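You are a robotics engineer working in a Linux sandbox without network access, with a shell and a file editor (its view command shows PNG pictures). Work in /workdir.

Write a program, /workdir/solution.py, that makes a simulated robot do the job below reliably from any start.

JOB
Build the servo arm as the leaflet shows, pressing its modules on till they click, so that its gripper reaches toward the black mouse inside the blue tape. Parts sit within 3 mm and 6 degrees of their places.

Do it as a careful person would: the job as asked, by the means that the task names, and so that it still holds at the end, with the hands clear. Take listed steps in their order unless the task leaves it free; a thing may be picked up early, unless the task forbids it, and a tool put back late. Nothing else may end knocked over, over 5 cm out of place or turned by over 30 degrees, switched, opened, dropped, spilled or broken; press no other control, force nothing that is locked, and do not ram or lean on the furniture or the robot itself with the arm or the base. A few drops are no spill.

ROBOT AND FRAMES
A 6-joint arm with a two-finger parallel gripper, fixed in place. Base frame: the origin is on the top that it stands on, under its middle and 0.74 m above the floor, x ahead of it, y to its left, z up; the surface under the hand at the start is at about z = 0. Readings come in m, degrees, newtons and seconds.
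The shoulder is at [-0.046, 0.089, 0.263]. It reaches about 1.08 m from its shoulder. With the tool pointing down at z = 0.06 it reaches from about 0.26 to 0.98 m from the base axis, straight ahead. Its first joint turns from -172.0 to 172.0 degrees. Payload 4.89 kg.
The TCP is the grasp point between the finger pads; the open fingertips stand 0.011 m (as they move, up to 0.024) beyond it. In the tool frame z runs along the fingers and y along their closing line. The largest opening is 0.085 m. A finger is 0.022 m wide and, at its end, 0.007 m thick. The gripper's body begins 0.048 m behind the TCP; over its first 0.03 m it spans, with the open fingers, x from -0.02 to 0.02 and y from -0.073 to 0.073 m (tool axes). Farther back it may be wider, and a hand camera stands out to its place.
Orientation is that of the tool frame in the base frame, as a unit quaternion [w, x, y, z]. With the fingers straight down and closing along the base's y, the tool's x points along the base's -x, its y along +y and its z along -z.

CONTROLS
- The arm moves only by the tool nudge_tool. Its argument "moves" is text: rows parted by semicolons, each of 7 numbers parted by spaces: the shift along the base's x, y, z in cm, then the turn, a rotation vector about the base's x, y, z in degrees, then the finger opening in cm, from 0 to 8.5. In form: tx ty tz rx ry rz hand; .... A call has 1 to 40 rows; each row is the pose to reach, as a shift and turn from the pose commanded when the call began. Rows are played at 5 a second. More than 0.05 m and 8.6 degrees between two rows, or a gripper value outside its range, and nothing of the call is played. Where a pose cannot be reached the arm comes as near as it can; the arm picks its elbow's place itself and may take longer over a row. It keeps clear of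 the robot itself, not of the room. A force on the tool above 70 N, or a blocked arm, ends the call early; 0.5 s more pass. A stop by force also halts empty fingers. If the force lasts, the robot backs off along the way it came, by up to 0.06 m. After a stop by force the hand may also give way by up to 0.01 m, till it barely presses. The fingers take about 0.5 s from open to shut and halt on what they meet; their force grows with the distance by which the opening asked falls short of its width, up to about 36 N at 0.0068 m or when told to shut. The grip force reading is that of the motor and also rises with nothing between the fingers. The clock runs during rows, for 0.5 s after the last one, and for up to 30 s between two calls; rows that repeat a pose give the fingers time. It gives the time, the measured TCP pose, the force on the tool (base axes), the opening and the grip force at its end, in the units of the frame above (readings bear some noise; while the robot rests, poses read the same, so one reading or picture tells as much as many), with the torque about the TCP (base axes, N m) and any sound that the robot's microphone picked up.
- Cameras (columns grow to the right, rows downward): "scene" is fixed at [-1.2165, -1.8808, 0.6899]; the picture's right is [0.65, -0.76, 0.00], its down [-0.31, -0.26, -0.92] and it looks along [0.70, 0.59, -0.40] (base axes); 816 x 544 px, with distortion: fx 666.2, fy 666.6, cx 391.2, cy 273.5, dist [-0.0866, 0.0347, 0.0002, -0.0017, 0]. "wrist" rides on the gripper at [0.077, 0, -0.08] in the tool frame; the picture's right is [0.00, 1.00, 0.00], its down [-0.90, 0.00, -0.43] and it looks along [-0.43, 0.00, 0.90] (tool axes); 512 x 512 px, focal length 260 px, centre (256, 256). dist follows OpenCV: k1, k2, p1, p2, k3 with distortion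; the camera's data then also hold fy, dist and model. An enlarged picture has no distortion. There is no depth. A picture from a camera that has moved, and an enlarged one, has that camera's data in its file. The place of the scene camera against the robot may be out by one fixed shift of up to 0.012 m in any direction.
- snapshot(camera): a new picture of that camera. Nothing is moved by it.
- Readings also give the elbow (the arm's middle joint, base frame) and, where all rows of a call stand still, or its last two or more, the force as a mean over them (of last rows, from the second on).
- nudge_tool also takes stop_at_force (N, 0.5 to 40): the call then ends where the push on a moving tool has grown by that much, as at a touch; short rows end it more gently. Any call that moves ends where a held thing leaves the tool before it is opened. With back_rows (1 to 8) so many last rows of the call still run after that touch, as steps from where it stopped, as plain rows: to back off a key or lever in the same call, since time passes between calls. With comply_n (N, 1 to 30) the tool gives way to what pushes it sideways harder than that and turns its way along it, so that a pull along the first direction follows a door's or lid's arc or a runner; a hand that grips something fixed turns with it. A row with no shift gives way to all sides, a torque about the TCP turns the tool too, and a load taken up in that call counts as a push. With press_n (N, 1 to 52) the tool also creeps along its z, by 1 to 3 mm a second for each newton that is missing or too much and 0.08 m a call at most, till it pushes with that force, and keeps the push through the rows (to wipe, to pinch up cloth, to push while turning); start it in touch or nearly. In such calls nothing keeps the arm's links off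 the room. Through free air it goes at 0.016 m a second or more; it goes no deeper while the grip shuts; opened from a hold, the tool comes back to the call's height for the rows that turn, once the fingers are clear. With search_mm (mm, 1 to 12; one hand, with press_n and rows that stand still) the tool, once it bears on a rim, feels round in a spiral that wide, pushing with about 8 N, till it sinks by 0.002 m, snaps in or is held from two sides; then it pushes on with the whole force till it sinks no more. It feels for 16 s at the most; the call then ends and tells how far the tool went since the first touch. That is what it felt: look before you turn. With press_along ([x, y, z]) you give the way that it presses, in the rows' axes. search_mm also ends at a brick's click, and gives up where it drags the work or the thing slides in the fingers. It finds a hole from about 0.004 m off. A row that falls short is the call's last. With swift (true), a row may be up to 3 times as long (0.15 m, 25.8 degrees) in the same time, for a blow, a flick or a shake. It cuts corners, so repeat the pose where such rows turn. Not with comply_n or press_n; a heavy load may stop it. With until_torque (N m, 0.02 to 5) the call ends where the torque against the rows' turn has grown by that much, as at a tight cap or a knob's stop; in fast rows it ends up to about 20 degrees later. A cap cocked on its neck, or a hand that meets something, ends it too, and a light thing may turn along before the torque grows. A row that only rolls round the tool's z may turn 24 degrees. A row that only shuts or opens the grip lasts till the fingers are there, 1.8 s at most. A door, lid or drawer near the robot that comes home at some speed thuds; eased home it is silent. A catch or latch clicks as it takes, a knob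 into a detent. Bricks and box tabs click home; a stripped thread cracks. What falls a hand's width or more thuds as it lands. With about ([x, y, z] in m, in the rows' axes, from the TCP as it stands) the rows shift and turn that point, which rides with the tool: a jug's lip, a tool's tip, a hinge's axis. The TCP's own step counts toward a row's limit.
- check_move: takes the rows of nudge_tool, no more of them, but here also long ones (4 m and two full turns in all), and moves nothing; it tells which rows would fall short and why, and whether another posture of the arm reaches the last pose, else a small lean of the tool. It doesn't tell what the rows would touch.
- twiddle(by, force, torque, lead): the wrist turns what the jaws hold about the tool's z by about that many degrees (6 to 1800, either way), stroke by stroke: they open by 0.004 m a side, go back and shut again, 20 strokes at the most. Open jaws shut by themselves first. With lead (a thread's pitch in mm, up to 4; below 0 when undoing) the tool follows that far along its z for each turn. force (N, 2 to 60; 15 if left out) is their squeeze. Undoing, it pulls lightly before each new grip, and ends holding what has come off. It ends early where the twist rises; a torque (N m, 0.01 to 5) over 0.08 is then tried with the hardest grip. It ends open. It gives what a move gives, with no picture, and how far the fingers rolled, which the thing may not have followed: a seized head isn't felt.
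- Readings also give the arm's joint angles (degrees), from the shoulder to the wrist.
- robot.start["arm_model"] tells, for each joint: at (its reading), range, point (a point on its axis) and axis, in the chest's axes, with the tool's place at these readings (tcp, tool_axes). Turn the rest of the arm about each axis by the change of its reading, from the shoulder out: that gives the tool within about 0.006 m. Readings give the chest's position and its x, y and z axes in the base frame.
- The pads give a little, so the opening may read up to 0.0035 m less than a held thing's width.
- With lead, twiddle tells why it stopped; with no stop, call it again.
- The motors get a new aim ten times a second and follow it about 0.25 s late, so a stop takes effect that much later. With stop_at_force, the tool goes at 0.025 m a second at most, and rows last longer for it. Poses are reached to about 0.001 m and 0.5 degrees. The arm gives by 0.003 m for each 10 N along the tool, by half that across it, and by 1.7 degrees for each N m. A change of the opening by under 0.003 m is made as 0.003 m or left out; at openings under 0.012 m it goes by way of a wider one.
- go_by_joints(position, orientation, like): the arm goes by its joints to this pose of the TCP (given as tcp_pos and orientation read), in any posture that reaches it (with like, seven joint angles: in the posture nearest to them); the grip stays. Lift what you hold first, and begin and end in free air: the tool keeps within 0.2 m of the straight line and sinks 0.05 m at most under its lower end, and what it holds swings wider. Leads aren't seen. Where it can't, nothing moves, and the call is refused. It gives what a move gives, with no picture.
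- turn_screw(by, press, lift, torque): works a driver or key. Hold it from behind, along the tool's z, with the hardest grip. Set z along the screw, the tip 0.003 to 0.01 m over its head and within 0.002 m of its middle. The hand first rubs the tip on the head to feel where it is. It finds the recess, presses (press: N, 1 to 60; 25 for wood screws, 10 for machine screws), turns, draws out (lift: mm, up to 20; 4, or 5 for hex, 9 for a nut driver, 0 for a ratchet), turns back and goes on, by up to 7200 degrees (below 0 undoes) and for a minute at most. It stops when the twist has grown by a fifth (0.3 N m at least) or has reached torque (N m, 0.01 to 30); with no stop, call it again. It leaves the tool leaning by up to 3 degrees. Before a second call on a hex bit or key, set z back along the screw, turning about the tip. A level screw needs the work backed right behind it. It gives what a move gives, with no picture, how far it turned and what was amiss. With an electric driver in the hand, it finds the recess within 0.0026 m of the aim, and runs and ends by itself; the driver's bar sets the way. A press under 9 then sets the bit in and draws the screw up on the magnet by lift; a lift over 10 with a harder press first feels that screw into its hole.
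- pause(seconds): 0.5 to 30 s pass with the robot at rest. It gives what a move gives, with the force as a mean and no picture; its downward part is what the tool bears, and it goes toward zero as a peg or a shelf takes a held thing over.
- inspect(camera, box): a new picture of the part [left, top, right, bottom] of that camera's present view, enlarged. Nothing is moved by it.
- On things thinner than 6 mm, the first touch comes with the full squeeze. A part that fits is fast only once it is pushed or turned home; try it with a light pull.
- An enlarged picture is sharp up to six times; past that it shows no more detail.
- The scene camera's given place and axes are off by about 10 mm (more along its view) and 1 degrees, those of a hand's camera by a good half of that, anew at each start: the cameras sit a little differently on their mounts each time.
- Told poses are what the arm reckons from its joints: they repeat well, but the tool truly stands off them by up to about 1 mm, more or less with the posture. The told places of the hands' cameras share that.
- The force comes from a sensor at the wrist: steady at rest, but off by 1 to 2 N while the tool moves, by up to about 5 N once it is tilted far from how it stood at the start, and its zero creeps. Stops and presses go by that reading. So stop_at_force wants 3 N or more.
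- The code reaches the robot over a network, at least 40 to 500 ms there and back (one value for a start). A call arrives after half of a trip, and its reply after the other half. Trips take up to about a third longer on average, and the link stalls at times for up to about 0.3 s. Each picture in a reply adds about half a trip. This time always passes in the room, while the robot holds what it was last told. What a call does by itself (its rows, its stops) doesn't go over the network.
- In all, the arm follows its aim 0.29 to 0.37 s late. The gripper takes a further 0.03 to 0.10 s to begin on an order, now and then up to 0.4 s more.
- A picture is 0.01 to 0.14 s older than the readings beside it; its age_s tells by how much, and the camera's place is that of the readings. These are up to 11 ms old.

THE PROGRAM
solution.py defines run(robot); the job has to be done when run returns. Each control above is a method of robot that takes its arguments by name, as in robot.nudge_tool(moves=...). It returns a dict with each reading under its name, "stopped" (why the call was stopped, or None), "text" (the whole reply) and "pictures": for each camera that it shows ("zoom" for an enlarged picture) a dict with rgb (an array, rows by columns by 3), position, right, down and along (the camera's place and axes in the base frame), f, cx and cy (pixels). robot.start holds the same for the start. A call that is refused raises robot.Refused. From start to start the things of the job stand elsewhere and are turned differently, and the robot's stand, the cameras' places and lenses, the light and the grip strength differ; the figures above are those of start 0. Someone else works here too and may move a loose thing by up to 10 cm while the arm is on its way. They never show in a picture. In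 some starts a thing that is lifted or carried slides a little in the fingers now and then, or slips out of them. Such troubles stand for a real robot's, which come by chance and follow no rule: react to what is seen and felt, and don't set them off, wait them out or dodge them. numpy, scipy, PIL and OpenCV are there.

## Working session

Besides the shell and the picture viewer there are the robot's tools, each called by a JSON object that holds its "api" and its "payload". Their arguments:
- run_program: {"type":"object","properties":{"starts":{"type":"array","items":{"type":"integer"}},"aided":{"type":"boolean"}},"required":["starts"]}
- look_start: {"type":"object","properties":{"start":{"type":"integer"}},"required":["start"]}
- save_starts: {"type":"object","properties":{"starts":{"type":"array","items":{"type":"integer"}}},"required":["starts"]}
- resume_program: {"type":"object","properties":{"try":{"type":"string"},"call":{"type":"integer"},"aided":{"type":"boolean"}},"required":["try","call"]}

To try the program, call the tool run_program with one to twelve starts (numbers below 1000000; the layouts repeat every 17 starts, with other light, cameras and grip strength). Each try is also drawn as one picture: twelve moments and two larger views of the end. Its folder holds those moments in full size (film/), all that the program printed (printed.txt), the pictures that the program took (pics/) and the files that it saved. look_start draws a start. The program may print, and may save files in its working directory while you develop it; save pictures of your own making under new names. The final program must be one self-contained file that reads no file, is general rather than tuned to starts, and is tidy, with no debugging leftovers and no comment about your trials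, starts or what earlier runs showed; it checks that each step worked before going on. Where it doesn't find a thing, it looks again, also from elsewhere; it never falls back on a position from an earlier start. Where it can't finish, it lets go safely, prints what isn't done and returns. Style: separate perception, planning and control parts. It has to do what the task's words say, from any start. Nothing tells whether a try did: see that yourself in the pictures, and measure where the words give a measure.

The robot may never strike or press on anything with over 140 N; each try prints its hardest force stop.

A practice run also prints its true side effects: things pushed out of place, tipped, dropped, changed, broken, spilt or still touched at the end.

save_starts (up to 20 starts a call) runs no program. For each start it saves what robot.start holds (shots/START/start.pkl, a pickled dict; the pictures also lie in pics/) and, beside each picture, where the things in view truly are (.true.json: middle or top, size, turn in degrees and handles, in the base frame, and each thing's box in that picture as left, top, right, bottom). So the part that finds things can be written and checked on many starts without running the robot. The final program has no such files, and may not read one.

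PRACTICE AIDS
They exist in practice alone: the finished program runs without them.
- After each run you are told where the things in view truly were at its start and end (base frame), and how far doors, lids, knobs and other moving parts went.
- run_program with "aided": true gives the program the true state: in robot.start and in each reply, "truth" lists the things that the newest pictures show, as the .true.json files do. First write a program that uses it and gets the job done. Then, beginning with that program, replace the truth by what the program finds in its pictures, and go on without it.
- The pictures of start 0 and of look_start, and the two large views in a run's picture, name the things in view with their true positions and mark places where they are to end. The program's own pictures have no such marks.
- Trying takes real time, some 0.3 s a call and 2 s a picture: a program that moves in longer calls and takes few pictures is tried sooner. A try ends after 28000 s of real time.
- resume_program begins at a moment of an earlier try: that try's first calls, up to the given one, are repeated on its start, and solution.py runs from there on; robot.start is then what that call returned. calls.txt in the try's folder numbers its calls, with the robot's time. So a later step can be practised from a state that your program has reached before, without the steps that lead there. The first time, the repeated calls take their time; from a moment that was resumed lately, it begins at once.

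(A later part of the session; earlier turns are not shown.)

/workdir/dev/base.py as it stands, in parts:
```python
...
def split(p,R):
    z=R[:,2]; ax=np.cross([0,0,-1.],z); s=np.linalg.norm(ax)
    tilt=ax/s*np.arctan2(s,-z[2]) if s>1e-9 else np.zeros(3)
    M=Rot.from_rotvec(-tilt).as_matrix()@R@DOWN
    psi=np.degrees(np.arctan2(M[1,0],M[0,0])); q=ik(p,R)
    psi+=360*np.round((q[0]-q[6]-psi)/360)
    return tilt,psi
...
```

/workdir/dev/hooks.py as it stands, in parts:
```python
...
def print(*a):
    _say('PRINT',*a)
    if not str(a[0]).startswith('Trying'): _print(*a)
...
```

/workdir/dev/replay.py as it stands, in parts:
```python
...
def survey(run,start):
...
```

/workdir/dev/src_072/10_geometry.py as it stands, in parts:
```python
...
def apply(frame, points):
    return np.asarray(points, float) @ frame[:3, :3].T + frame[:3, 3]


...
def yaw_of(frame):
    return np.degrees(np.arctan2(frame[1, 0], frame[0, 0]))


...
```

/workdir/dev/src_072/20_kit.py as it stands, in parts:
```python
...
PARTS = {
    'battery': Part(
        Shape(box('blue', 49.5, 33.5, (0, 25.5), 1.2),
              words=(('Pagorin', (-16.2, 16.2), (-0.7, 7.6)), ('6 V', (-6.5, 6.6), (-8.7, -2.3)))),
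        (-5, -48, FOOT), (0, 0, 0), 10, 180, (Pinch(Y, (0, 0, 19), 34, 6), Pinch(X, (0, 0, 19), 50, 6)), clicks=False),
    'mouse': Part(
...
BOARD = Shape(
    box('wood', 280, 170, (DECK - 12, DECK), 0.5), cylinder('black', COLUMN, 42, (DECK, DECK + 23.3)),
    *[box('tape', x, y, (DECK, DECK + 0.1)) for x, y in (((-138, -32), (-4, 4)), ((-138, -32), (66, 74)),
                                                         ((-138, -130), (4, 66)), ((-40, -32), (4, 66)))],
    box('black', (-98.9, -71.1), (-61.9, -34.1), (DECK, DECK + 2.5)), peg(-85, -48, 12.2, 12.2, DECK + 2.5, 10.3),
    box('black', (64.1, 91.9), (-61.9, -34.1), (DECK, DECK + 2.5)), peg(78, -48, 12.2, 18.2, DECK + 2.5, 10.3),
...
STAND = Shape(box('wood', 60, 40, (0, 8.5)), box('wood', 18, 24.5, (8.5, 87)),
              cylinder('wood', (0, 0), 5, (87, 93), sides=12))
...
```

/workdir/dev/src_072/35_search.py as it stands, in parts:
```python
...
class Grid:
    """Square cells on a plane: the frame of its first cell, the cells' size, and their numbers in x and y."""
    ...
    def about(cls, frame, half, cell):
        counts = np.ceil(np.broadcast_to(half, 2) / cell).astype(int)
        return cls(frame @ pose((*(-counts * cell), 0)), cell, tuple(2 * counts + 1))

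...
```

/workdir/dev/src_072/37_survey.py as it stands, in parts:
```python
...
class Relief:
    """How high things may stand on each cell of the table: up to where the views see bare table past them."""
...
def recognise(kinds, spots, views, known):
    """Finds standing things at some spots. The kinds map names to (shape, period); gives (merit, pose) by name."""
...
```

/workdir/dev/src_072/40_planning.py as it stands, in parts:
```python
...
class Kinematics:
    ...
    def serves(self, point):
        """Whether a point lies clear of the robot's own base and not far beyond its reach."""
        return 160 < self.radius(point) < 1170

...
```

View /workdir/runs/072_start9005/film.png

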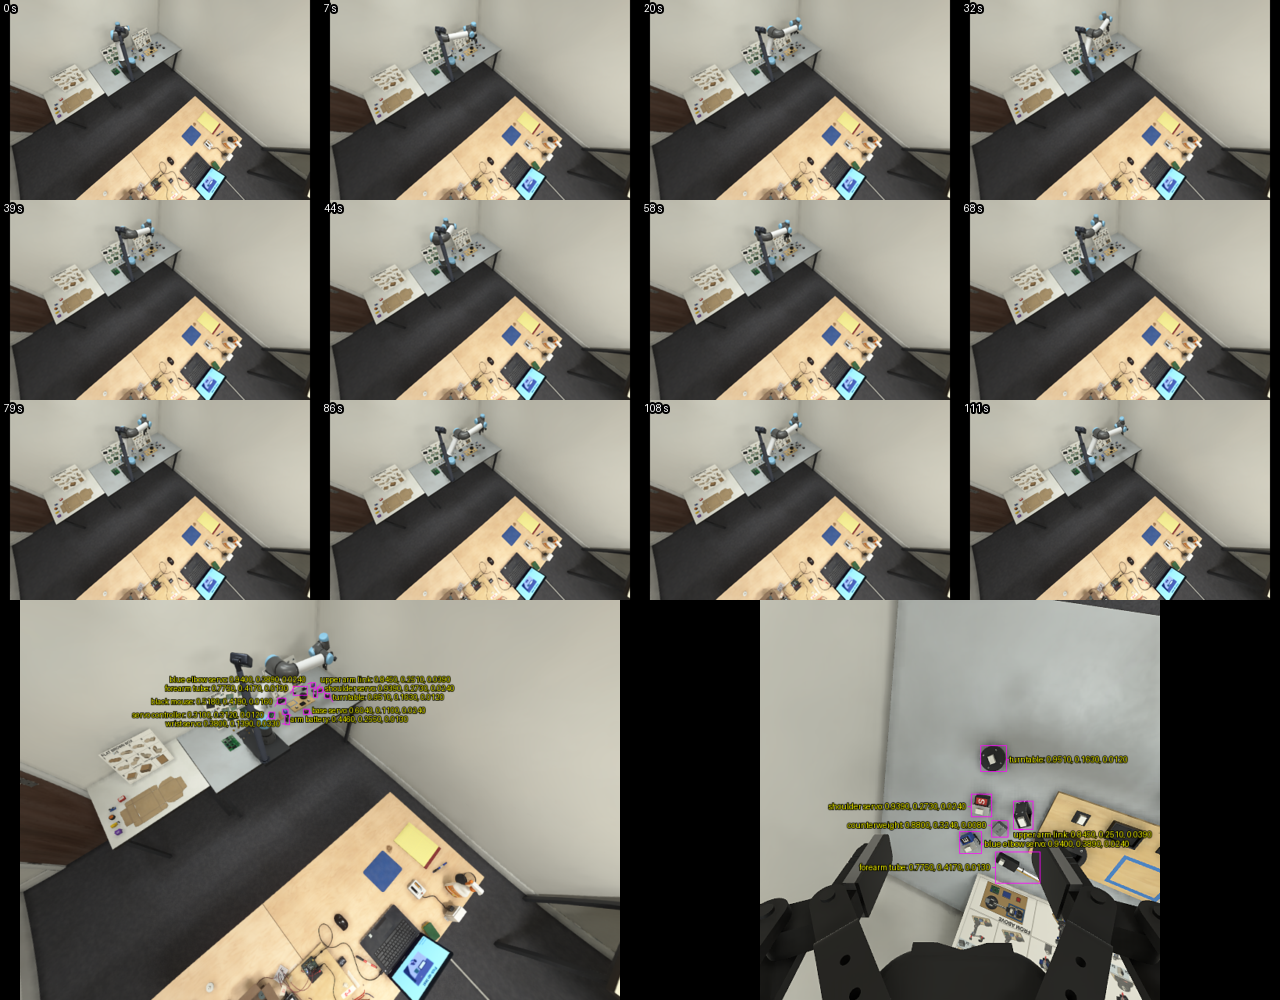

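```bash
cd /workdir && cat src/37_survey.py; cat dev/hooks.py; cat dev/replay.py; ls -la --time-style=full-iso runs/072_start9005 runs/072_start900[46] | grep -E "film$|pics$|solution"
```

```text
LEAST_MERIT = 0.55          # of a sighting that may be a part
CLEAR_MERIT = 0.66          # of a sighting from close by that leaves no doubt
SURE_MERIT = 0.72           # of one from afar that needs no second look


def bare_table(view):
    """For each pixel: whether it shows bare table, and whether it shows anything but the hand."""
    shrink = min(1.0, 290 / view.focal)
    ratios = cv2.resize(view.smooth, None, fx=shrink, fy=shrink, interpolation=cv2.INTER_AREA) / view.lens.table
    found = features(ratios.astype(np.float32))
    busy = ((found[:3] ** 2).sum(0) > 0.2) | ((found[3:] ** 2).sum(0) > 0.1)
    busy = cv2.morphologyEx(busy.astype(np.float32), cv2.MORPH_CLOSE, np.ones((7, 7)))
    return np.dstack([(1 - cv2.resize(busy, tuple(view.size))) * view.free_of_hand, view.free_of_hand])


class Relief:
    """How high things may stand on each cell of the table: up to where the views see bare table past them."""

    LEVELS = np.arange(4.0, 280, 8)

    def __init__(self, grid, views):
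        self.grid = grid
        masks = [bare_table(view) for view in views]
        standing = np.ones(grid.size[::-1], bool)
        self.height = np.zeros(standing.shape)
        self.hint = np.zeros(standing.shape, bool)
        for level in self.LEVELS:
            bare, seen = cv2.split(sum(grid.raised(level).gather(view, mask) for view, mask in zip(views, masks)))
            standing &= (seen > 0.5) & (bare < np.maximum(0.3 * seen, 0.5))
            self.height[standing] = level + 4
            if level < 120:
                self.hint |= standing | ((seen > 2.5) & (bare < (0.45 if level < 20 else 0.25) * seen))
            if level == self.LEVELS[0]:
                self.bare = (seen > 0.5) & ~standing
        solid = cv2.morphologyEx(self.bare.astype(np.uint8), cv2.MORPH_OPEN, np.ones((9, 9)))
        labels, count = ndimage.label(solid)
        largest = labels == 1 + np.argmax(ndimage.sum(solid, labels, range(1, count + 1))) if count else solid
        self.table = np.zeros(standing.shape, np.uint8)
        if largest.any():
            cv2.fillConvexPoly(self.table, cv2.convexHull(cv2.findNonZero(largest.astype(np.uint8))), 1)

    def under(self, things, margin):
        """The cells under some things, or within a margin of them."""
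        mask = np.zeros(self.table.shape, np.uint8)
        for shape, place in things:
            for solid in shape.solids:
                corners = np.round(self.grid.cells(apply(place, solid.points)) * 16).astype(np.int32)
                cv2.fillConvexPoly(mask, cv2.convexHull(corners), 1, shift=4)
        return ndimage.distance_transform_edt(1 - mask) * self.grid.cell <= margin if mask.any() else mask > 0

    def spots(self, things, spacing=24.0):
        """Points that cover what stands free on the table and is none of the given things."""
        hint = (self.hint & (self.table > 0) & ~self.under(things, 8.0)).astype(np.uint8)
        hint = cv2.morphologyEx(hint, cv2.MORPH_CLOSE, np.ones((4, 4)))
        depth = ndimage.distance_transform_edt(hint) * self.grid.cell
        near_bare = ndimage.distance_transform_edt(~self.bare) * self.grid.cell < 30
        merit = np.where(near_bare & (depth > 5), blurred(depth, 1.5), 0)
        found = []
        while merit.any():
            row, column = np.unravel_index(merit.argmax(), merit.shape)
            found.append(self.grid.points(column, row))
            covered = max(spacing, depth[row, column] + 6) / self.grid.cell
            cv2.circle(merit, (int(column), int(row)), int(covered), 0, -1)
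        return found

    def clutter(self, things):
        """Points on the surface of all that is none of the given things. Wide patches are taken to be flat."""
        unknown = ((self.height > 0) & (self.table > 0) & ~self.under(things, 12.0)).astype(np.uint8)
        labels, _ = ndimage.label(cv2.morphologyEx(unknown, cv2.MORPH_OPEN, np.ones((4, 4))))
        wide = np.bincount(labels.ravel())[labels] * self.grid.cell ** 2 > 70 ** 2
        filled = self.LEVELS[:, None, None] < np.minimum(self.height, np.where(wide, 40, 120)) * (labels > 0)
        level, row, column = np.nonzero(filled & ~ndimage.binary_erosion(filled, border_value=1))
        return self.grid.points(column, row) + np.outer(self.LEVELS[level] + 4, Z)


def best_views(views, spot, count, margin=30.0):
    """The views that look down on a spot most steeply and show a margin round it."""
    ring = np.add(spot, [margin * heading(a) + (0, 0, 20) for a in range(0, 360, 90)])
    options = []
    for view in views:
        pixels, sight = view.pixels(ring), view.frame[:3, 3] - spot
        shown = np.mean(view.sample(view.free_of_hand, pixels[None]).ravel() * view.holds(pixels))
        options.append((unit(sight)[2] + shown - 0.12 * np.linalg.norm(sight) / view.focal, shown, view))
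    return [view for _, shown, view in sorted(options, key=score, reverse=True)[:count] if shown > 0.7]


def could_be(shape, seen):
    """Whether some features hold the hues and the darkness that a shape needs."""
    materials = {solid.material for solid in shape.solids if solid.material != 'black' or solid is shape.solids[0]}
    dark, warm, verdant = seen[:3]
    amounts = {'blue': warm < -0.5, 'red': (warm > 0.4) & (verdant < -0.15), 'green': verdant > 0.15,
               'wood': warm > 0.5, 'gloss': dark > 0.5, 'black': dark > 0.3}
    return all(amounts[material].sum() >= 4 for material in materials & amounts.keys())


def recognise(kinds, spots, views, known):
    """Finds standing things at some spots. The kinds map names to (shape, period); gives (merit, pose) by name."""
    guesses = {name: [] for name in kinds}
    for spot in spots:
        chosen = best_views(views, spot, 2)
        for name, (shape, period) in kinds.items():
            grid = Grid.about(pose(spot), shape.radius + 20, 2.0)
            if any(could_be(shape, features_on(grid, view)[0]) for view in chosen):
                attitudes = all_yaws(rests(shape)[0], period, 15 if shape.radius < 70 else 10)
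                guesses[name].append(max(match(chosen, shape, attitudes, spot, max(20, shape.radius / 2)), key=score))
    polished = []
    for name, (shape, period) in kinds.items():
        fits = []
        for place in best_guesses(guesses[name], period, 60):
            fits.append((*polish(shape, period, place, best_views(views, foot(shape, place), 4), known), name))
            if len(fits) >= 3 and max(map(score, fits)) > SURE_MERIT:
                break
        polished += fits
    found = {}
    for merit, place, name in sorted(polished, key=score, reverse=True):
        taken = [(kinds[other][0], there) for other, (_, there) in found.items()] + known
        if merit > LEAST_MERIT and name not in found and not overlaps(kinds[name][0], place, taken):
            found[name] = merit, place
    return found


def best_guesses(guesses, period, count, least=0.3):
    """The best few distinct poses out of some (likeness, pose)."""
    spins, chosen = np.array([turn((0, 0, angle)) for angle in np.arange(0, 360, period)]), []
    for likeness, place in sorted(guesses, key=score, reverse=True):
        if likeness < least or len(chosen) == count:
            break
        steps = [inverse(other) @ place for other in chosen]
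        if all(np.linalg.norm(step[:3, 3]) > 8 or (spins * step[:3, :3]).sum((1, 2)).max() < 2.8 for step in steps):
            chosen.append(place)
    return chosen


def resting_attitudes(part):
    step = 15 if part.shape.radius < 70 else 10
    return [attitude for rest in rests(part.shape, part.period)
            for attitude in all_yaws(rest, part.period if abs(rest[2, 2]) > 0.999 else 360, step)]


def tiles(middle, reach):
    """A square region as squares (middle, reach) so small that one look-alike cannot outdo a part in all of them."""
    if reach <= 150:
        return [(middle, reach)]
    return [(middle + np.array([x, y, 0]) * reach / 1.5, reach / 3 + 10) for x in (-1, 0, 1) for y in (-1, 0, 1)]


def far_apart(shape, sightings, count):
    """The best few of some (merit, pose) that lie at different spots."""
    found = []
    for merit, place in sorted(sightings, key=score, reverse=True):
        if merit > 0.25 and all(np.linalg.norm(foot(shape, other) - foot(shape, place)) > 35 for _, other in found):
            found.append((merit, place))
    return found[:count]


def seek(part, views, floors, others):
    """Where a part may lie on some floors, given as (middle, reach): some (merit, pose)."""
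    shape, polished = part.shape, []
    guesses = [guess for middle, reach in floors
               for guess in match(views, shape, resting_attitudes(part), middle, reach, others, 2.5)]
    for place in best_guesses(guesses, part.period, 40, 0.15):
        spot = foot(shape, place)
        crowd = sum(np.linalg.norm(foot(shape, other) - spot) < 30 for _, other in polished)
        if crowd < 5 and len(polished) < 12 and not overlaps(shape, place, others, 10.0):
            polished.append(polish(shape, part.period, place, best_views(views, spot, 4), others))
    return polished


def fit_anyhow(part, guess, views, others):
    """Fits a part whose middle lies about as guessed, but which may be turned in any way: (merit, pose)."""
    shape, period, middle = part.shape, part.period, apply(guess, part.shape.middle)

    def tried(places, reach):
        spot = middle - (0, 0, 10)
        return match(views, shape, [shifted(place, -spot) for place in places], spot, reach, others, 2.5)

    def about_middle(place, step):
        centre = pose(apply(place, shape.middle))
        return centre @ step @ inverse(centre) @ place

    lays = [laid(shape, up)[:3, :3] for up in unlike(directions(200), period, 24)]
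    turned = [turn((0, 0, yaw)) @ lay for lay in lays for yaw in range(0, 360, 20)]
    guesses = tried([guess] + [pose(middle - axes @ shape.middle, axes) for axes in turned], 20)
    for angle, rise in ((14, 8), (7, 4)):
        steps = [small_pose((0, 0, z * rise, *np.multiply(way, angle)))
                 for *way, z in itertools.product((-1, 0, 1), repeat=4)]
        leading = best_guesses(guesses, period, 6, -1)
        guesses = tried([about_middle(place, step) for place in leading for step in steps], 8)
    fits = [fit_pose(shape, place, views, ANYHOW, (4, 3, 2.5, 2, 1.5, 1, 0.8), others)
            for place in best_guesses(guesses, period, 6, -1)]
    return max((judge(shape, period, found, views, others) for found in fits), key=score)


def study(part, guess, views, levels, others):
    """Fits a part that lies about as guessed, resting on one of some levels or else anyhow: (merit, pose)."""
    shape, period, middle = part.shape, part.period, apply(guess, part.shape.middle)
    guesses = [found for level in levels
               for found in match(views, shape, resting_attitudes(part), np.r_[middle[:2], level], 30, others)]
    leading = best_guesses(guesses, period, 6, -1)
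    best = max((polish(shape, period, place, views, others) for place in leading), key=score)
    for rise, enough in ((0, 0.85), (15, 0.68), (-15, 0.62), (30, 0.62)):
        if best[0] > enough:
            break
        merit, place = fit_anyhow(part, shifted(guess, (0, 0, rise)), views, others)
        shift = np.linalg.norm(apply(place, shape.middle) - apply(best[1], shape.middle))
        if merit > best[0] + 0.03 and (shift > 1.5 or angle_between(place[2, :3], best[1][2, :3]) > 4):
            best = merit, place
    return best


def overlaps(shape, place, things, depth=2.0):
    """Whether a shape reaches into one of some things by more than a depth."""
    own, middle = apply(place, surface(shape)), apply(place, shape.middle)
    return any(other.gap(apply(inverse(there), own)).min() < -depth for other, there in things
               if np.linalg.norm(apply(there, other.middle) - middle) < other.radius + shape.radius - depth)


def print_pattern(view):
    """For each pixel: how much lighter or darker it is than those round it, and whether it is free of the hand."""
    grey = np.log(view.smooth.mean(2) + 10)
    pattern = np.tanh(5 * (blurred(grey, view.focal / 220) - blurred(grey, view.focal / 50)))
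    return np.dstack([pattern * view.free_of_hand, view.free_of_hand])


def find_leaflets(views, board):
    """Finds the sloping sheets behind the board: the planes on which their print looks alike from all views."""
    low, ridge = LEAFLET.low[1], LEAFLET.points[LEAFLET.points[:, 2].argmax()]
    slope = np.degrees(np.arctan2(ridge[2], ridge[1] - low))
    prints = [print_pattern(view) for view in views]
    cell, width = 5.0, int((LEAFLET.high[0] - LEAFLET.low[0]) / 5.0)
    tries = []
    for yaw, foot in itertools.product(np.arange(-8, 9, 2), np.arange(120, 380, 5)):
        base = board @ pose((0, foot, 0), yaw=yaw)
        grid = Grid(base @ pose((-1000, 0, 0), turn((slope, 0, 0))), cell, (340, 36))
        flat = np.array([grid.gather(view, image) for view, image in zip(views, prints)])
        count = flat[..., 1].sum(0)
        agreed = (flat[..., 0].sum(0) ** 2 - (flat[..., 0] ** 2).sum(0)) / (count * (count - 1) + 4)
        evidence = (np.sqrt(np.maximum(agreed.mean(0), 0)) - 0.19) * ramp(count.mean(0), 1, 6)
        profile = np.convolve(evidence, np.ones(width) / width, 'same')
        for column in np.flatnonzero(profile == ndimage.maximum_filter(profile, width)):
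            tries.append((profile[column], base @ pose((column * cell - 1000, -low, 0))))
    found = []
    for merit, place in sorted(tries, key=score, reverse=True):
        if merit > 0.025 and all(abs((inverse(other) @ place)[0, 3]) > 0.9 * width * cell for other in found):
            near = sorted(views, key=lambda view: np.linalg.norm((view.frame - place)[:2, 3]))[:12]
            sigmas = (0.01, 4, 0.2, 0.05, 0.05, 1.5)
            place = fit_pose(LEAFLET, place, near, sigmas, (8, 5, 3), axes=place[:3, :3]).place
            slid = [place @ pose((shift, 0, 0)) for shift in np.arange(-30, 31, 2.0)]
            merits = [np.nanmean([support(view, LEAFLET, there) for view in near] + [0]) for there in slid]
            found.append(slid[np.argmax(merits)])
    return found


import pickle as _pickle, sys as _sys, traceback as _tb, time as _time, random as _random
np.set_printoptions(suppress=True,precision=2,linewidth=200)
_NAMES={'arm battery':'battery','black mouse':'mouse','servo controller':'controller','red stop button':'stop button','blue elbow servo':'elbow servo','forearm tube':'forearm','small gripper':'gripper','white camera':'camera'}
_LOG=[]; _TR={}; _S={'calls':0,'b':None,'t':0,'stop':None}; _TXT=[]; _DROPPED=set()
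def _state(b):
    s=b.scene
    return dict(table=s.table,board=s.board,wall=s.wall,ground=s.ground,loose=dict(s.loose),built=dict(s.built),fix=[('L' if a is LEAFLET else 'S',p) for a,p in s.fixtures],mount=b.arm.lens.mount,colour=b.arm.lens.table,barred=list(s.barred),unsure=set(b.unsure),
                load=None if b.load is None else (b.load.name,b.load.width,b.load.hold),in_hand=None if getattr(b,'in_hand',None) is None else (b.in_hand.place.copy(),b.in_hand.support))
def _say(*a): _TXT.append(' '.join([f"[{_S['calls']} {_S['t']:.0f}s]"]+[str(x) for x in a]))
_print=print
def print(*a):
    _say('PRINT',*a)
    if not str(a[0]).startswith('Trying'): _print(*a)
_view=Arm.view
def _v(self,*a,**k):
    v=_view(self,*a,**k); f=_sys._getframe(1)
    _LOG.append(dict(tag=f.f_code.co_name,up=f.f_back.f_code.co_name,name=f.f_locals.get('name') or getattr(f.f_locals.get('load'),'name',None) or f.f_back.f_locals.get('name'),jpg=cv2.imencode('.jpg',v.rgb,[1,97,cv2.IMWRITE_JPEG_SAMPLING_FACTOR,cv2.IMWRITE_JPEG_SAMPLING_FACTOR_444])[1],f=v.focal,c=v.centre+0.5,tool=v.tool,w=v.opening,call=_S['calls'],state=_state(_S['b']),truth=dict(_TR),fresh=_S.get('fresh')))
    return v
Arm.view=_v
def _wrapf(name,fmt):
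    f=globals()[name]
    def g(*a,**k):
        t=_time.process_time(); r=f(*a,**k); m=fmt(a,r)
        if m: _say('  ',name,m,'(%.1fs)'%(_time.process_time()-t))
        return r
    globals()[name]=g
def _pn(part): return [n for n,p in PARTS.items() if p is part or p.shape is part][0]
def _d(a,b): return f'{(b-a)[:3,3]} {turn_of(b[:3,:3]@a[:3,:3].T)}'
def _tilt(p): return np.degrees(np.arccos(np.clip(p[2,2],-1,1)))
def _at(n,p): return f'{apply(p,PARTS[n].shape.middle).round(0)} tilt {_tilt(p):.0f} up {p[2,:3]}'
def _true(n): return f"TRUE {(np.array(_TR[n]['centre'])*1000).round(0)} tilt {_TR[n].get('tilt')}"+('' if n in _S.get('fresh',[]) else ' (stale)') if n in _TR else ''
_wrapf('examine',lambda a,r:f'{_pn(a[0])} {r[0]:.2f} {_d(a[1],r[1])}')
_wrapf('far_apart',lambda a,r:f'{_pn(a[0])} '+'; '.join(f'{m:.2f} {_at(_pn(a[0]),p)}' for m,p in r)+' '+_true(_pn(a[0])))
_wrapf('study',lambda a,r:f'{_pn(a[0])} {r[0]:.2f} {_at(_pn(a[0]),r[1])} {len(a[2])} views '+_true(_pn(a[0])))
_wrapf('slide_in_hand',lambda a,r:'None' if r is None else '' if np.allclose(r,np.eye(4)) else f'{apply(r,apply(a[1].place,a[0].middle))-apply(a[1].place,a[0].middle)} {turn_of(r)}')
_wrapf('refit_board',lambda a,r:f'{r.support} {_d(a[1],r.place)}')
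_wrapf('fit_mate',lambda a,r:f'{r.support} {_d(a[1],r.place)}')
_wrapf('fit_spin',lambda a,r:f'{_pn(a[0])} {r:.1f}' if abs(r)>0.9 or r==0 else '')
_wrapf('plan_drag',lambda a,r:f'{a[1]} '+('None' if r is None else f'w {r[0].load.width:.0f} lean {180-_tilt(r[0].tool):.0f} {r[1]}'))
_wrapf('blocker',lambda a,r:f'{a[2]} {r}')
_wrapf('calibrate',lambda a,r:f'{r.support} {r.place[:3,3]} {turn_of(r.place)} mount {a[0].mount[:3,3]}')
_wrapf('recognise',lambda a,r:f'{len(a[1])} spots, missing {[n for n in a[0] if n not in r]} low {[(n,round(float(m),2)) for n,(m,p) in r.items() if m<0.75]}')
_rec=recognise
def recognise(*a):
    r=_rec(*a)
    for n,(m,x,y,yaw) in globals().get('CORRUPT',{}).items():
        R=pose(yaw=yaw); r[n]=m,shifted(R,np.r_[np.subtract((x,y),apply(R,PARTS[n].shape.middle)[:2]),r[n][1][2,3]])
    return r
_wrapf('plan_remedy',lambda a,r:f'{a[2]} '+('None' if r is None else f'w {r[0].load.width:.0f} lean {180-_tilt(r[0].tool):.0f}/{180-_tilt(r[1][0]@inverse(r[0].load.hold)):.0f} tip {angle_between(r[1][0][2,:3],r[1][1][2,:3]):.0f} room {r[0].room:.1f} from {_at(a[2],a[1].loose[a[2]])} to {_at(a[2],r[1][1])}'))
def _wrapm(cls,name):
    f=getattr(cls,name)
    def g(self,*a,**k):
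        _say(name,*[x for x in a if isinstance(x,str)])
        if name=='advance': _LOG.append(dict(tag='advance',name=a[0],state=_state(self),call=_S['calls'],truth=dict(_TR)))
        return f(self,*a,**k)
    setattr(cls,name,g)
for _n in ('advance','search','recover','set_aside','push_home','put_down','withdraw','review'): _wrapm(Builder,_n)
_sv=Builder.survey
def _survey(self):
    _sv(self); _LOG.append(dict(tag='scene',state=_state(self),clutter=self.scene.clutter,truth=dict(_TR),call=_S['calls'],start={k:v for k,v in self.arm.robot.start.items() if k!='pictures'})); _say('surveyed',len(self.scene.clutter))
    if globals().get('SURVEY_ONLY'): raise SystemExit
Builder.survey=_survey
_init=Builder.__init__
def _i(self,robot): _S['b']=self; _init(self,robot)
Builder.__init__=_i
_play=Arm.play
def _p(self,tools,opening=None,**k):
    b=_S['b']; f=_sys._getframe(1)
    if globals().get('DROP') and b.load and b.load.name not in _DROPPED and f.f_code.co_name=='follow' and f.f_back.f_code.co_name=='go':
        _DROPPED.add(b.load.name)
        if _RND.random()<DROP:
            i=_RND.randrange(1,len(tools)); tools=tools[:i+2]
            self.opening=0; rows=self.rows(tools).split('; '); w=min(8.5,b.load.width/10+1.5)
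            rows=[r if j<i-1 else r.rsplit(' ',1)[0]+f' {w:.2f}' for j,r in enumerate(rows+[rows[-1]]*2)][-40:]
            self.note(self.robot.nudge_tool(moves='; '.join(rows))); self.aim=self.tool; self.opening=w*10
            _say('DROP',b.load.name,'at',self.tool[:3,3]); raise Trouble('test drop')
    try: r=_play(self,tools,opening,**k)
    except Trouble: _say('SLIP',b.load and b.load.name,self.tool[:3,3]); raise
    if opening==0 and f.f_code.co_name=='fingers' and 'load' in f.f_back.f_locals and abs(self.width-f.f_back.f_locals['load'].width)>1.5: _say('      width',round(self.width,1),round(f.f_back.f_locals['load'].width,1))
    while f and 'end' not in f.f_locals: f=f.f_back
    extra=[l for l in r['text'].split('\n') if not any(l.startswith(x) for x in ('mean f','time_s','tcp_pos','orient','ft_','width','grip_f','joint','elbow','chest'))]
    if not k and not r['stopped'] and difference(tools[-1],self.tool)[0]>3 and len(tools)<40: _say('      SHORT',_d(tools[-1],self.tool),'F',self.force)
    if extra or 'press_n' in k or (k and f): _say('     ',k,'h %.1f'%(self.tool[2,3]-f.f_locals['end'][2,3]) if f else '',(self.tool-f.f_locals['end'])[:2,3] if f else self.tool[:3,3],'F',self.force,'Tz',self.torque[2],'w %.1f'%self.width,[e.split(';')[0].replace('the force on the tool changed by as much as was asked','touch')[:150] for e in extra])
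    return r
Arm.play=_p
_run=run
def run(robot):
    global _RND; _RND=_random.Random(str(robot.start['tcp_pos'])+str(sum(p['rgb'].sum() for k,p in robot.start.get('pictures',{}).items() if k=='wrist')))
    def wrap_(name):
        f=getattr(robot,name)
        def g(**k):
            r=f(**k); _S['calls']+=1; _S['t']=r.get('time_s',_S['t'])
            if name in ('snapshot','inspect'):
                _S['fresh']=[]
                for o in r.get('truth',[]) or []:
                    n=_NAMES.get(o['name'],o['name']); b=_S['b']; _S['fresh'].append(n)
                    if n in _TR and (n in PARTS or 'board' in n or 'stand' in n) and _S.get('last')!=n and np.linalg.norm(np.subtract(o['centre'],_TR[n]['centre']))>0.0025 and not (b.load and b.load.name==n): _say('   TRUTH moved',n,_TR[n]['centre'],'->',o['centre'],o['yaw'],o.get('tilt'))
                    _TR[n]=o
                if _S['b'].load: _S['last']=_S['b'].load.name
            return r
        setattr(robot,name,g)
    for n in ('nudge_tool','snapshot','inspect','check_move','pause'): wrap_(n)
    try:
        if globals().get('RESUME'):
            R=_pickle.loads(RESUME); robot.start.setdefault('pictures',{}); robot.start['pictures']['wrist']=robot.snapshot(camera='wrist')['pictures']['wrist'] if 0 else R['picture']
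            b=Builder(robot); st=R['state']; b.arm.lens.mount=st['mount']; b.arm.lens.table=st['colour']; _S['calls']=R['call']; _DROPPED.update(R['dropped']); b.kinematics=Kinematics(R['start'])
            b.scene=Scene(st['table'],st['board'],st['wall'],st['ground'],dict(st['loose']),dict(st['built']),[(LEAFLET if k=='L' else STAND,p) for k,p in st['fix']],R['clutter']); b.unsure=set(st['unsure']); b.arm.opening=b.arm.width
            _LOG.append(dict(tag='scene',state=_state(b),clutter=b.scene.clutter,truth={},call=R['call'],start=R['start']))
            b.build(); b.withdraw(); print('left',[n for n in PARTS if n not in b.scene.built])
        else: _run(robot)
    except SystemExit: pass
    except Exception: print(_tb.format_exc())
    finally:
        _say('end cpu',round(_time.process_time())); _pickle.dump(_LOG,open('log.pkl','wb')); open('log.txt','w').write('\n'.join(_TXT)+'\n')
        _print('drops',sum('DROP' in t for t in _TXT),'slips',sum('SLIP' in t for t in _TXT),'other retries',sum('Trying' in t and 'test drop' not in t and 'slipped' not in t for t in _TXT))


_TIPPED=set(); _adv=Builder.advance; _br=best_release
def _advance(self,name):
    global best_release
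    if globals().get('TIP') is not None and name not in _TIPPED and name in self.scene.loose and name in globals().get('ONLY',PARTS):
        _TIPPED.add(name); part=PARTS[name]; rs=rests(part.shape,max(part.period,90))[1:]
        k=TIP.get(round(float(self.kinematics.shoulder[0]))*1000+round(float(self.kinematics.shoulder[1])),0) if isinstance(TIP,dict) else _RND.randrange(60)
        T=rs[k%len(rs)][2,:3]; Ts=np.array([turn((0,0,a))@T for a in np.arange(0,360,part.period)])
        off=lambda u: np.degrees(np.arccos(np.clip((u@Ts.T).max(-1),-1,1)))
        def br(load,standing,m):
            ups,ends,margins=topples(load.shape); seen=ups@load.hold[:3,:3].T
            floor=(apply(load.hold,load.shape.corners)@seen.T).min(0)
            gaps=np.minimum(*[(box_corners(hand_boxes(load.width+e),np.eye(4))@seen.T).min(1)-floor for e in (0,12)])
            costs=off(ends)/3+lean_cost(angle_between(seen,-np.array(Z)))+np.maximum(24-margins,0)/2+angle_between(ups,ends)/10
            able=(gaps[:4].min(0)>1.8)&(gaps[4:].min(0)>5)&(seen[:,2]<-0.38)&(np.abs(seen[:,1])<0.72)&(off(ends)<off(self.scene.loose[name][2,:3])-10)
            b=np.where(able,costs,np.inf); return b.min(),ups[b.argmin()],ends[b.argmin()]
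        _say('TIP',name,'aim',T)
        for _ in range(3):
            if off(self.scene.loose[name][2,:3])<15: break
            best_release=br
            try: goal=self.take(name,lambda: plan_transfer(self.space(name),name,self.scene.loose[name],lambda p:True))
            finally: best_release=_br
            if goal is None: break
            self.put_down(*goal); self.locate()
        _say('TIPPED',name,_at(name,self.scene.loose[name]),_true(name))
    _adv(self,name)
Builder.advance=_advance
_rem=Builder.remedy
def _remedy(self,name):
    n=len(self.scene.mishaps); r=_rem(self,name)
    if len(self.scene.mishaps)>n: _say('MISHAP',name,_at(name,self.scene.loose[name]),_true(name))
    return r
Builder.remedy=_remedy
import sys,pickle,glob,json,os
exec(''.join(open(f).read() for f in sorted(glob.glob(os.environ.get('SRC','/workdir/src')+'/[1-6]*.py'))))
np.set_printoptions(suppress=True,precision=1,linewidth=200)
def load_views(run,lens):
    out=[]
    for f in sorted(glob.glob(f'/workdir/runs/{run}/pics/*.png')):
        if '/000_' in f: continue
        p=json.load(open(f[:-4]+'.json')); p['rgb']=cv2.imread(f)[...,::-1].copy()
        axes=Rotation.from_matrix(np.c_[p['right'],p['down'],p['along']]).as_matrix()
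        v=View(p,pose(np.array(p['position'])*1000,axes)@inverse(TOLD_MOUNT),85.2,lens); v.file=f.split('/')[-1]; out.append(v)
    return out
def survey(run,start):
    lens=Lens(); V=load_views(run,lens); K=Kinematics(pickle.load(open(f'/workdir/shots/{start}/start.pkl','rb')))
    i=0
    while 'wrist' in V[i+1].file: i+=1
    lens.table=table_colour([V[i]]); board=find_board(V[i],K.shoulder*(1,1,0)+600*heading((0,35,-35,70,-70)[i]))
    j=i+1
    while 'zoom' in V[j].file: j+=1
    views=V[i+1:j]; rough=guess_mount(lens,views,[fit_board(board,v).place for v in views]); board=calibrate_fully(lens,views,rough)
    board=pose(board[:3,3],yaw=yaw_of(board)); k=j
    while 'wrist' in V[k].file: k+=2
    views=V[j:k]; lens.table=table_colour(views[1::2])
    leaflets=[(LEAFLET,p) for p in find_leaflets(views,board)]
    return lens,K,board,views,leaflets
if __name__=='__main__':
    lens,K,board,views,leaflets=survey(sys.argv[1],sys.argv[2]); print(len(views),board[:3,3],[p[:3,3] for _,p in leaflets])
    kinds={n:(p.shape,p.period) for n,p in PARTS.items()}|{'stand':(STAND,180)}
    relief=Relief(Grid.about(board,(660,440),4.0),views); known=[(BOARD,board)]+leaflets
    spots=[s for s in relief.spots(known) if K.serves(s)]
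    _p=polish
    def polish(shape,*a,**k):
        r=_p(shape,*a,**k); print([n for n in kinds if kinds[n][0] is shape],'%.2f'%r[0],apply(r[1],shape.middle),round(yaw_of(r[1]))); return r
    found=recognise(kinds,spots,views,known)
    for n,p in found.items(): print('FOUND',n,apply(p,kinds[n][0].middle),round(yaw_of(p)))
drwxr-xr-x   2 agent agent    4096 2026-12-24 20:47:58.045467703 +0000 film
drwxr-xr-x   2 agent agent   12288 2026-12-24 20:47:29.997455353 +0000 pics
-rw-r--r--   1 agent agent  139890 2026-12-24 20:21:52.289253702 +0000 solution.py
drwxr-xr-x   2 agent agent    4096 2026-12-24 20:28:04.469521306 +0000 film
drwxr-xr-x   2 agent agent    4096 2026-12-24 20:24:33.891950812 +0000 pics
-rw-r--r--   1 agent agent  139890 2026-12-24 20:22:54.193535240 +0000 solution.py
drwxr-xr-x   2 agent agent    4096 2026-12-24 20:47:41.517468446 +0000 film
drwxr-xr-x   2 agent agent   12288 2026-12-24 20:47:14.239877246 +0000 pics
-rw-r--r--   1 agent agent  139890 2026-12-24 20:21:51.880512786 +0000 solution.py
```

```bash
cd /workdir && cat src/35_search.py
```

```text
FAINT_EDGE, CLEAR_EDGE = 0.018, 0.07


def ramp(values, zero, one):
    return np.clip((values - zero) / (one - zero), 0, 1)


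def table_colour(views):
    """The commonest grey in some views; if that is too bright for the camera, the shadows on it tell its hue."""
    colours = np.concatenate([blurred(view.rgb.astype(np.float32), 0.8)[::4, ::4].reshape(-1, 3) for view in views])
    light = colours.mean(1)
    greys = colours[(np.ptp(colours, axis=1) < 0.25 * light) & (light > 0.45 * np.percentile(light, 90))]
    common, shaded = np.median(greys, axis=0), greys[(greys.max(1) < CLIPPED) & (greys.min(1) > 0.6 * CLIPPED)]
    if common.max() < CLIPPED or not len(shaded):
        return common
    hue = np.median(shaded, axis=0)
    return hue * (common / hue).max()


@dataclass
class Grid:
    """Square cells on a plane: the frame of its first cell, the cells' size, and their numbers in x and y."""
    frame: np.ndarray
    cell: float
    size: tuple

    @classmethod
    def about(cls, frame, half, cell):
        counts = np.ceil(np.broadcast_to(half, 2) / cell).astype(int)
        return cls(frame @ pose((*(-counts * cell), 0)), cell, tuple(2 * counts + 1))

    def points(self, columns, rows):
        return apply(self.frame, np.stack([columns * self.cell, rows * self.cell, np.zeros(np.shape(rows))], -1))

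    def all_points(self):
        return self.points(*np.meshgrid(*map(np.arange, self.size)))

    def cells(self, points, eye=None):
        """Where points fall on the grid: straight down, or along the rays from an eye."""
        local = apply(inverse(self.frame), points)
        if eye is not None:
            eye = apply(inverse(self.frame), eye)
            local = eye + (local - eye) * eye[2] / np.maximum(eye[2] - local[..., 2:], 5.0)
        return local[..., :2] / self.cell

    def raised(self, height):
        return Grid(self.frame @ pose((0, 0, height)), self.cell, self.size)

    def gather(self, view, image):
        """A view's image laid on the grid."""
        camera = np.array([[view.focal, 0, view.centre[0]], [0, view.focal, view.centre[1]], [0, 0, 1]])
        matrix = camera @ (inverse(view.frame) @ self.frame)[:3, [0, 1, 3]] * [self.cell, self.cell, 1]
        flat = cv2.warpPerspective(image, matrix, self.size, flags=cv2.INTER_LINEAR | cv2.WARP_INVERSE_MAP)
        depth = matrix[2, 0] * np.arange(self.size[0]) + matrix[2, 1] * np.arange(self.size[1])[:, None] + matrix[2, 2]
        flat[depth < 20] = 0
        return flat


def tints(ratios):
    """Darkness and two axes of hue, from colours over the table's; all are zero on the table."""
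    red, green, blue = cv2.split(ratios)
    light = np.maximum(np.maximum(red, green), blue)
    warm, verdant = (red - blue) / (light + 0.15), (1.15 * green - 0.58 * (red + blue)) / (light + 0.15)
    strength = cv2.magnitude(warm, verdant)
    gain = ramp(strength, 0.1, 0.35) / (strength + 1e-6)
    return [ramp(light, 0.56, 0.34), warm * gain, verdant * gain]


def edge_channels(ratios):
    """The edges' strength times the cosine and sine of twice their direction."""
    roots = np.sqrt(ratios)
    along_x, along_y = (cv2.Sobel(roots, cv2.CV_32F, *way, scale=0.125) for way in ((1, 0), (0, 1)))
    xx, yy, xy = (cv2.transform(a * b, np.full((1, 3), 1 / 3))
                  for a, b in ((along_x, along_x), (along_y, along_y), (along_x, along_y)))
    gain = 1.3 * ramp(np.sqrt(xx + yy), FAINT_EDGE, CLEAR_EDGE) / (xx + yy + 1e-9)
    return [blurred(channel * gain, 0.9) for channel in (xx - yy, 2 * xy)]


def features(ratios):
    return np.array(tints(ratios) + edge_channels(ratios))


def features_on(grid, view):
    """A view's features on a grid, and where they hold."""
    blur = 0.4 * grid.cell * view.focal / np.linalg.norm(view.frame[:3, 3] - grid.points(*np.divide(grid.size, 2)))
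    ratios = grid.gather(view, blurred(view.smooth, max(blur, 0.3)) / view.lens.table.astype(np.float32))
    valid = cv2.erode((grid.gather(view, view.free_of_hand) > 0.9).astype(np.float32), np.ones((5, 5)))
    return features(ratios) * valid, valid


def paint(sheets, grid, eye):
    """Draws lists of (shape, pose) on a grid as an eye sees them, one below the other: colours and cover."""
    width, height = grid.size
    canvas = np.zeros((len(sheets), 2 * height, 2 * width, 4), np.uint8)
    canvas[..., :3] = 128
    for sheet, things in zip(canvas, sheets):
        for shape, place in things:
            cuts = np.cumsum([len(solid.points) for solid in shape.solids])
            outlines = np.split((grid.cells(apply(place, shape.points), eye) * 32 + 8).astype(np.int32), cuts)
            for number in shape.back_to_front(apply(inverse(place), eye)):
                material = shape.solids[number].material
                colour = [128.0 * value for value in COLOURS[material]] + [40 if material == 'metal' else 128]
                cv2.fillConvexPoly(sheet, cv2.convexHull(outlines[number]), colour, shift=4)
    strip = cv2.resize(canvas.reshape(-1, 2 * width, 4), None, fx=0.5, fy=0.5, interpolation=cv2.INTER_AREA)
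    strip = strip.astype(np.float32) / 128
    return blurred(strip[..., :3], 0.5), strip[..., 3]


def templates(shape, places, grid, eye):
    """For a shape in each place: the features it should show, the cells' weights (with a rim), and its cover."""
    colours, cover = paint([[(shape, place)] for place in places], grid, eye)
    weight = np.where((cover > 0.3) & (cover < 0.33), cover, cv2.dilate(np.sign(cover), np.ones((5, 5))))
    sheets = (len(places), -1, grid.size[0])
    return features(colours).reshape(5, *sheets), weight.reshape(sheets), cover.reshape(sheets)


def backdrop(seen, things, grid, eye):
    """The tints that some known things should show, and how the features seen differ from theirs."""
    colours, cover = paint([sorted(things, key=lambda thing: apply(thing[1], thing[0].middle)[2])], grid, eye)
    expected = features(colours)
    alike = np.min([np.linalg.norm(seen[:3] - np.roll(expected[:3], way, (1, 2)), axis=0)
                    for way in itertools.product((-1, 0, 1), repeat=2)], axis=0) < 0.5
    covered = cv2.dilate(cover, np.ones((3, 3))) > 0
    edged = cv2.dilate(cv2.magnitude(*expected[3:]), np.ones((3, 3))) > 0.3
    return expected[:3], np.concatenate([(seen - expected)[:3] * ~(alike & covered), seen[3:] * ~edged])


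def match(views, shape, attitudes, spot, reach, others=(), cell=2.0):
    """Tries a shape in each attitude all round a spot: the best (likeness, pose) for each attitude.

    The likeness compares what the shape would change in the known scene with what is seen to differ from it.
    """
    plane = pose(np.add(spot, (0, 0, 10)))
    places = [shifted(attitude, spot) for attitude in attitudes]
    corners = np.concatenate([apply(place, shape.corners) for place in places])
    steps = int(reach / cell)
    sums = np.zeros((2, len(places), 2 * steps + 1, 2 * steps + 1), np.float32)
    for view in views:
        eye = view.frame[:3, 3]
        extent = Grid(plane, cell, (1, 1)).cells(corners, eye).clip(-150, 150)
        low, high = np.floor(extent.min(0)) - 4, np.ceil(extent.max(0)) + 5
        small = Grid(plane @ pose((*low * cell, 0)), cell, tuple((high - low).astype(int)))
        large = Grid(small.frame @ pose((-steps * cell, -steps * cell, 0)), cell,
                     tuple(fft.next_fast_len(int(side) + 2 * steps, real=True) for side in small.size))
        seen, valid = features_on(large, view)
        behind, seen = backdrop(seen, others, large, eye) if others else (0 * seen[:3], seen)
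        behind, seen = behind * valid, seen * valid
        image = fft.rfft2(np.array([*seen, -(seen[:3] * behind).sum(0), (behind ** 2).sum(0), (seen ** 2).sum(0),
                                    0.3 + 0.7 * valid, *(-2 * behind)]))[:, None]
        for first in range(0, len(places), 24):
            wanted, weight, cover = templates(shape, places[first:first + 24], small, eye)
            pattern = fft.rfft2(np.array([*(wanted * weight), cover, weight, (wanted ** 2).sum(0) * weight]),
                                valid.shape).conj()
            shared = (image[:6] * pattern[:6]).sum(0)
            total = (image[6:9] * pattern[5:]).sum(0) + (image[9:] * pattern[:3]).sum(0)
            sums[:, first:first + 24] += fft.irfft2([shared, total], valid.shape)[..., :2 * steps + 1, :2 * steps + 1]
    found = []
    for scores, place in zip(2 * sums[0] / np.maximum(sums[1], 1), places):
        row, column = np.unravel_index(scores.argmax(), scores.shape)
        found.append((float(scores[row, column]), shifted(place, ((column - steps) * cell, (row - steps) * cell, 0))))
    return found


def all_yaws(rest, period=360.0, step=15.0):
    return [pose(yaw=yaw) @ rest for yaw in np.arange(0, period, step)]


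def read_words(shape, period, place, views):
    """Turns a standing shape so that its words read best: (how well they do, pose)."""
    grid = Grid.about(pose((0, 0, shape.high[2])), shape.high[:2] - 1, 0.4)
    sheet = np.zeros(grid.size[::-1], np.float32)
    for text, xs, ys in shape.words:
        ink = np.zeros((120, 60 * len(text)), np.uint8)
        cv2.putText(ink, text, (10, 80), cv2.FONT_HERSHEY_SIMPLEX, 2, 255, 7)
        left, top, width, height = cv2.boundingRect(ink)
        (x0, y0), (x1, y1) = np.round(grid.cells(np.c_[xs, ys, (0, 0)])).astype(int)
        sheet[y0:y1, x0:x1] = cv2.resize(ink[top:top + height, left:left + width][::-1], (x1 - x0, y1 - y0),
                                         interpolation=cv2.INTER_AREA)
    sheet = blurred(sheet, 2.0)[8:-8, 8:-8]
    options = []
    for turned in (place @ pose(yaw=spin) for spin in np.arange(0, 360, period)):
        top = replace(grid, frame=turned @ grid.frame)
        flat = [top.gather(view, view.smooth[..., 0])[2:-2, 2:-2] for view in views]
        fits = [cv2.matchTemplate(blurred(image - blurred(image, 12), 1.2), sheet, cv2.TM_CCOEFF_NORMED)
                for image in flat]
        options.append((np.abs(fits).max((1, 2)).mean(), turned))
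    return max(options, key=score)


def judge(shape, period, found, views, others):
    """The merit of a sighting, and its pose, turned so that the shape's words read best."""
    spot = foot(shape, found.place)
    alike = match(views, shape, [shifted(found.place, -spot)], spot, 0, others, 1.5)[0][0]
    merit = 0.6 * alike + 0.4 * np.nan_to_num(found.support, nan=0.3).mean()
    facing = [view for view in views if unit(view.frame[:3, 3] - spot) @ found.place[:3, 2] > 0.4]
    if shape.words and facing:
        legible, turned = read_words(shape, period, found.place, facing)
        return merit + legible - 0.6, turned
    return merit, found.place


def polish(shape, period, place, views, others=(), reach=8.0):
    """Fits a shape near a pose, keeping its height and tilt: (merit, pose). With no reach, edges alone lead it."""
    if not views:
        return 0.0, place
    all_round = period < 90 and abs(place[2, 2]) > 0.999
    turns, sigmas = ((0,), ON_TABLE[:5] + (0.001,)) if all_round else (np.arange(-9, 10, 3), ON_TABLE)
    if reach:
        spot = foot(shape, place)
        attitudes = [pose(yaw=yaw) @ shifted(place, -spot) for yaw in turns]
        place = max(match(views, shape, attitudes, spot, reach, others), key=score)[1]
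    return judge(shape, period, fit_pose(shape, place, views, sigmas, (3.5, 2.5, 1.5, 1, 0.8), others), views, others)


def look_alikes(part, place, views, others):
    """Poses that may be mistaken for a part's: end for end, and for a disc the best of its turns about its axis."""
    spot = foot(part.shape, place)
    ends = [shifted(place, -spot)]
    if part.period > 180 or place[2, 2] < 0.9:
        ends.append(pose(yaw=180) @ ends[0])
    if not part.is_disc:
        return [shifted(end, spot) for end in ends[1:]]
    turns = [[end @ pose(yaw=spin) for spin in np.arange(0, part.period, 10)] for end in ends]
    return [max(match(views, part.shape, attitudes, spot, 14, others), key=score)[1] for attitudes in turns]


def examine(part, place, views, others, earlier=()):
    """Fits a part near where it is thought to be: (merit, pose).

    It is taken to be turned otherwise only if the views, with any earlier ones, speak clearly for that.
    """
    fit = functools.partial(polish, part.shape, part.period, others=others)
    merit, fitted = max((fit(place, views, reach=reach) for reach in (0, 14)), key=score)
    needed = 0.02 if place[2, 2] > 0.9 else 0.1
    for rival_merit, rival in [fit(start, views) for start in look_alikes(part, fitted, views, others)]:
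        gain = rival_merit - merit
        if gain > 0 and earlier:
            gain += len(earlier) * (fit(rival, earlier, reach=0)[0] - fit(fitted, earlier, reach=0)[0])
        if gain > needed:
            merit, fitted = rival_merit, rival
    return merit, fitted


def find_board(view, spot):
    """The board's rough pose from one wide view, or None."""
    likeness, place = max(match([view], BOARD, all_yaws(rests(BOARD)[0], step=7.5), spot, 480, cell=5.0), key=score)
    found = fit_board(place, view)
    return found.place if likeness > (0.4 if found.support[0] > 0.75 else 0.6) else None


def fit_board(place, view):
    return fit_pose(BOARD, place, [view], (20, 20, 20, 0.1, 0.1, 5), (18, 14, 10, 7, 5, 3, 2))


def fit_mate(assembly, board, point, views, others, farthest):
    """Fits the board's pose to the pieces on it that lie near a point, given in its frame.

    Their edges are sought up to some distance from where they are expected; a near fit is preferred.
    """
    near = [solid for solid in assembly.solids if solid.gap(np.array([point]))[0] < 55]
    far = [solid for solid in assembly.solids if solid not in near]
    others = others + [(Shape(*far), board)] if far else others
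    trials = ((1, (2,)), (3, (4, 3, 2)), (3, (6, 4, 3, 2)))
    fits = [fit_pose(Shape(*near), board, views, (free, free, 0.15, 0.02, 0.02, 0.1), (*reaches, 1.5, 1, 0.8), others)
            for free, reaches in trials if reaches[0] <= farthest]
    return max(fits, key=lambda fit: np.nan_to_num(fit.support).mean() - 0.01 * difference(fit.place, board)[0])


def fit_spin(shape, place, view, others):
    """By how much a shape is turned about its own z axis from a pose; zero if the view does not tell."""
    found = fit_pose(shape, place, [view], (1, 1, 0.3, 0.02, 0.02, 6), (2.5, 2, 1.5, 1, 0.8), others, place[:3, :3])
    return yaw_of(inverse(place) @ found.place) if found.support[0] > 0.6 else 0.0


def refit_board(assembly, board, views):
    """Finds the board with all that is built on it near its last pose."""
    attitudes = [pose(yaw=yaw_of(board) + yaw) for yaw in np.arange(-30, 31, 3)]
    rough = max(match(views, assembly, attitudes, board[:3, 3], 140, cell=4.0), key=score)[1]
    return fit_pose(assembly, rough, views, (20, 20, 0.1, 0.01, 0.01, 5), (8, 5, 3, 2, 1.5, 1, 0.8))


def fit_hold(shape, hold, view, others, wide=False):
    """Fits a held part: it can slide and turn only in the plane of the pads."""
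    sigmas, reaches = ((8, 0.15, 8, 0.1, 12, 0.15), (7, 5, 3, 2, 1.5, 1, 0.8)) if wide else \
        ((0.4, 0.15, 3, 0.1, 4, 0.15), (2, 1.5, 1, 0.8))
    found = fit_pose(shape, view.tool @ hold, [view], sigmas, reaches, others, view.tool[:3, :3])
    return Sighting(inverse(view.tool) @ found.place, np.nan_to_num(found.support))


def slide_in_hand(shape, before, view, others):
    """How a held part has moved in the tool's frame since an earlier sighting; None if the view does not tell."""
    best = fit_hold(shape, before.place, view, others)
    if best.support < 0.85 * before.support:
        centre = pose(apply(before.place, shape.middle))
        starts = [centre @ small_pose((x, 0, z, 0, tilt, 0)) @ inverse(centre) @ before.place
                  for x, z, tilt in itertools.product((0, -6, 6), (0, 7), (0, -10, 10))]
        fits = [fit_hold(shape, start, view, others, wide=True) for start in starts]
        best = max([best] + fits, key=lambda fit: fit.support[0])
    if best.support < 0.6 * before.support:
        return None
    drawn = [view.pixels(apply(view.tool @ fit.place, shape.corners)) for fit in (before, best)]
    moved = np.linalg.norm(drawn[1] - drawn[0], axis=1).mean() * np.linalg.norm(view.lens.mount[:3, 3]) / view.focal
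    return best.place @ inverse(before.place) if moved > 0.45 else np.eye(4)
```

```bash
cd /workdir && ls shots | tr '\n' ' '; echo $((9005 % 17)); cat > dev/t_9005.py <<'E'
import sys,time,resource
sys.argv=['x']
exec(open('/workdir/dev/replay.py').read().split("if __name__")[0])
def mem(): return resource.getrusage(resource.RUSAGE_SELF).ru_maxrss//1024
t=time.time()
lens,K,board,views,leaflets=survey('072_start9005',str(9005%17)); print(len(views),board[:3,3],[p[:3,3] for _,p in leaflets],time.time()-t,mem(),lens.table,flush=True)
kinds={n:(p.shape,p.period) for n,p in PARTS.items()}|{'stand':(STAND,180)}
relief=Relief(Grid.about(board,(660,440),4.0),views); known=[(BOARD,board)]+leaflets
spots=[s for s in relief.spots(known) if K.serves(s)]
print(len(spots),time.time()-t,mem(),flush=True)
found=recognise(kinds,spots,views,known)
print(time.time()-t,mem())
for n,(m,p) in found.items(): print('FOUND',n,round(m,2),apply(p,kinds[n][0].middle),round(yaw_of(p)))
E
timeout 500 python dev/t_9005.py
```

```text
0 1 10 102 103 104 105 106 107 108 109 11 110 111 112 113 114 115 116 117 118 12 120988 122 13 131 139 14 15 156 16 173 190 2 20 2040 207 224 254321 29 3 31007 333333 37 4 415926 46 48211 5 5000 5001 5002 5003 5004 5005 5006 5007 5008 535897 54 6 6000 6001 6002 6003 6004 6005 6006 6007 6008 602214 63 7 7001 71 718281 77345 8 80 8004 8010 8016 866025 88 9 97 999331 12Traceback (most recent call last):
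  File "/workdir/dev/t_9005.py", line 6, in <module>
    lens,K,board,views,leaflets=survey('072_start9005',str(9005%17)); print(len(views),board[:3,3],[p[:3,3] for _,p in leaflets],time.time()-t,mem(),lens.table,flush=True)
                                ~~~~~~^^^^^^^^^^^^^^^^^^^^^^^^^^^^^^
  File "<string>", line 21, in survey
IndexError: list index out of range
```

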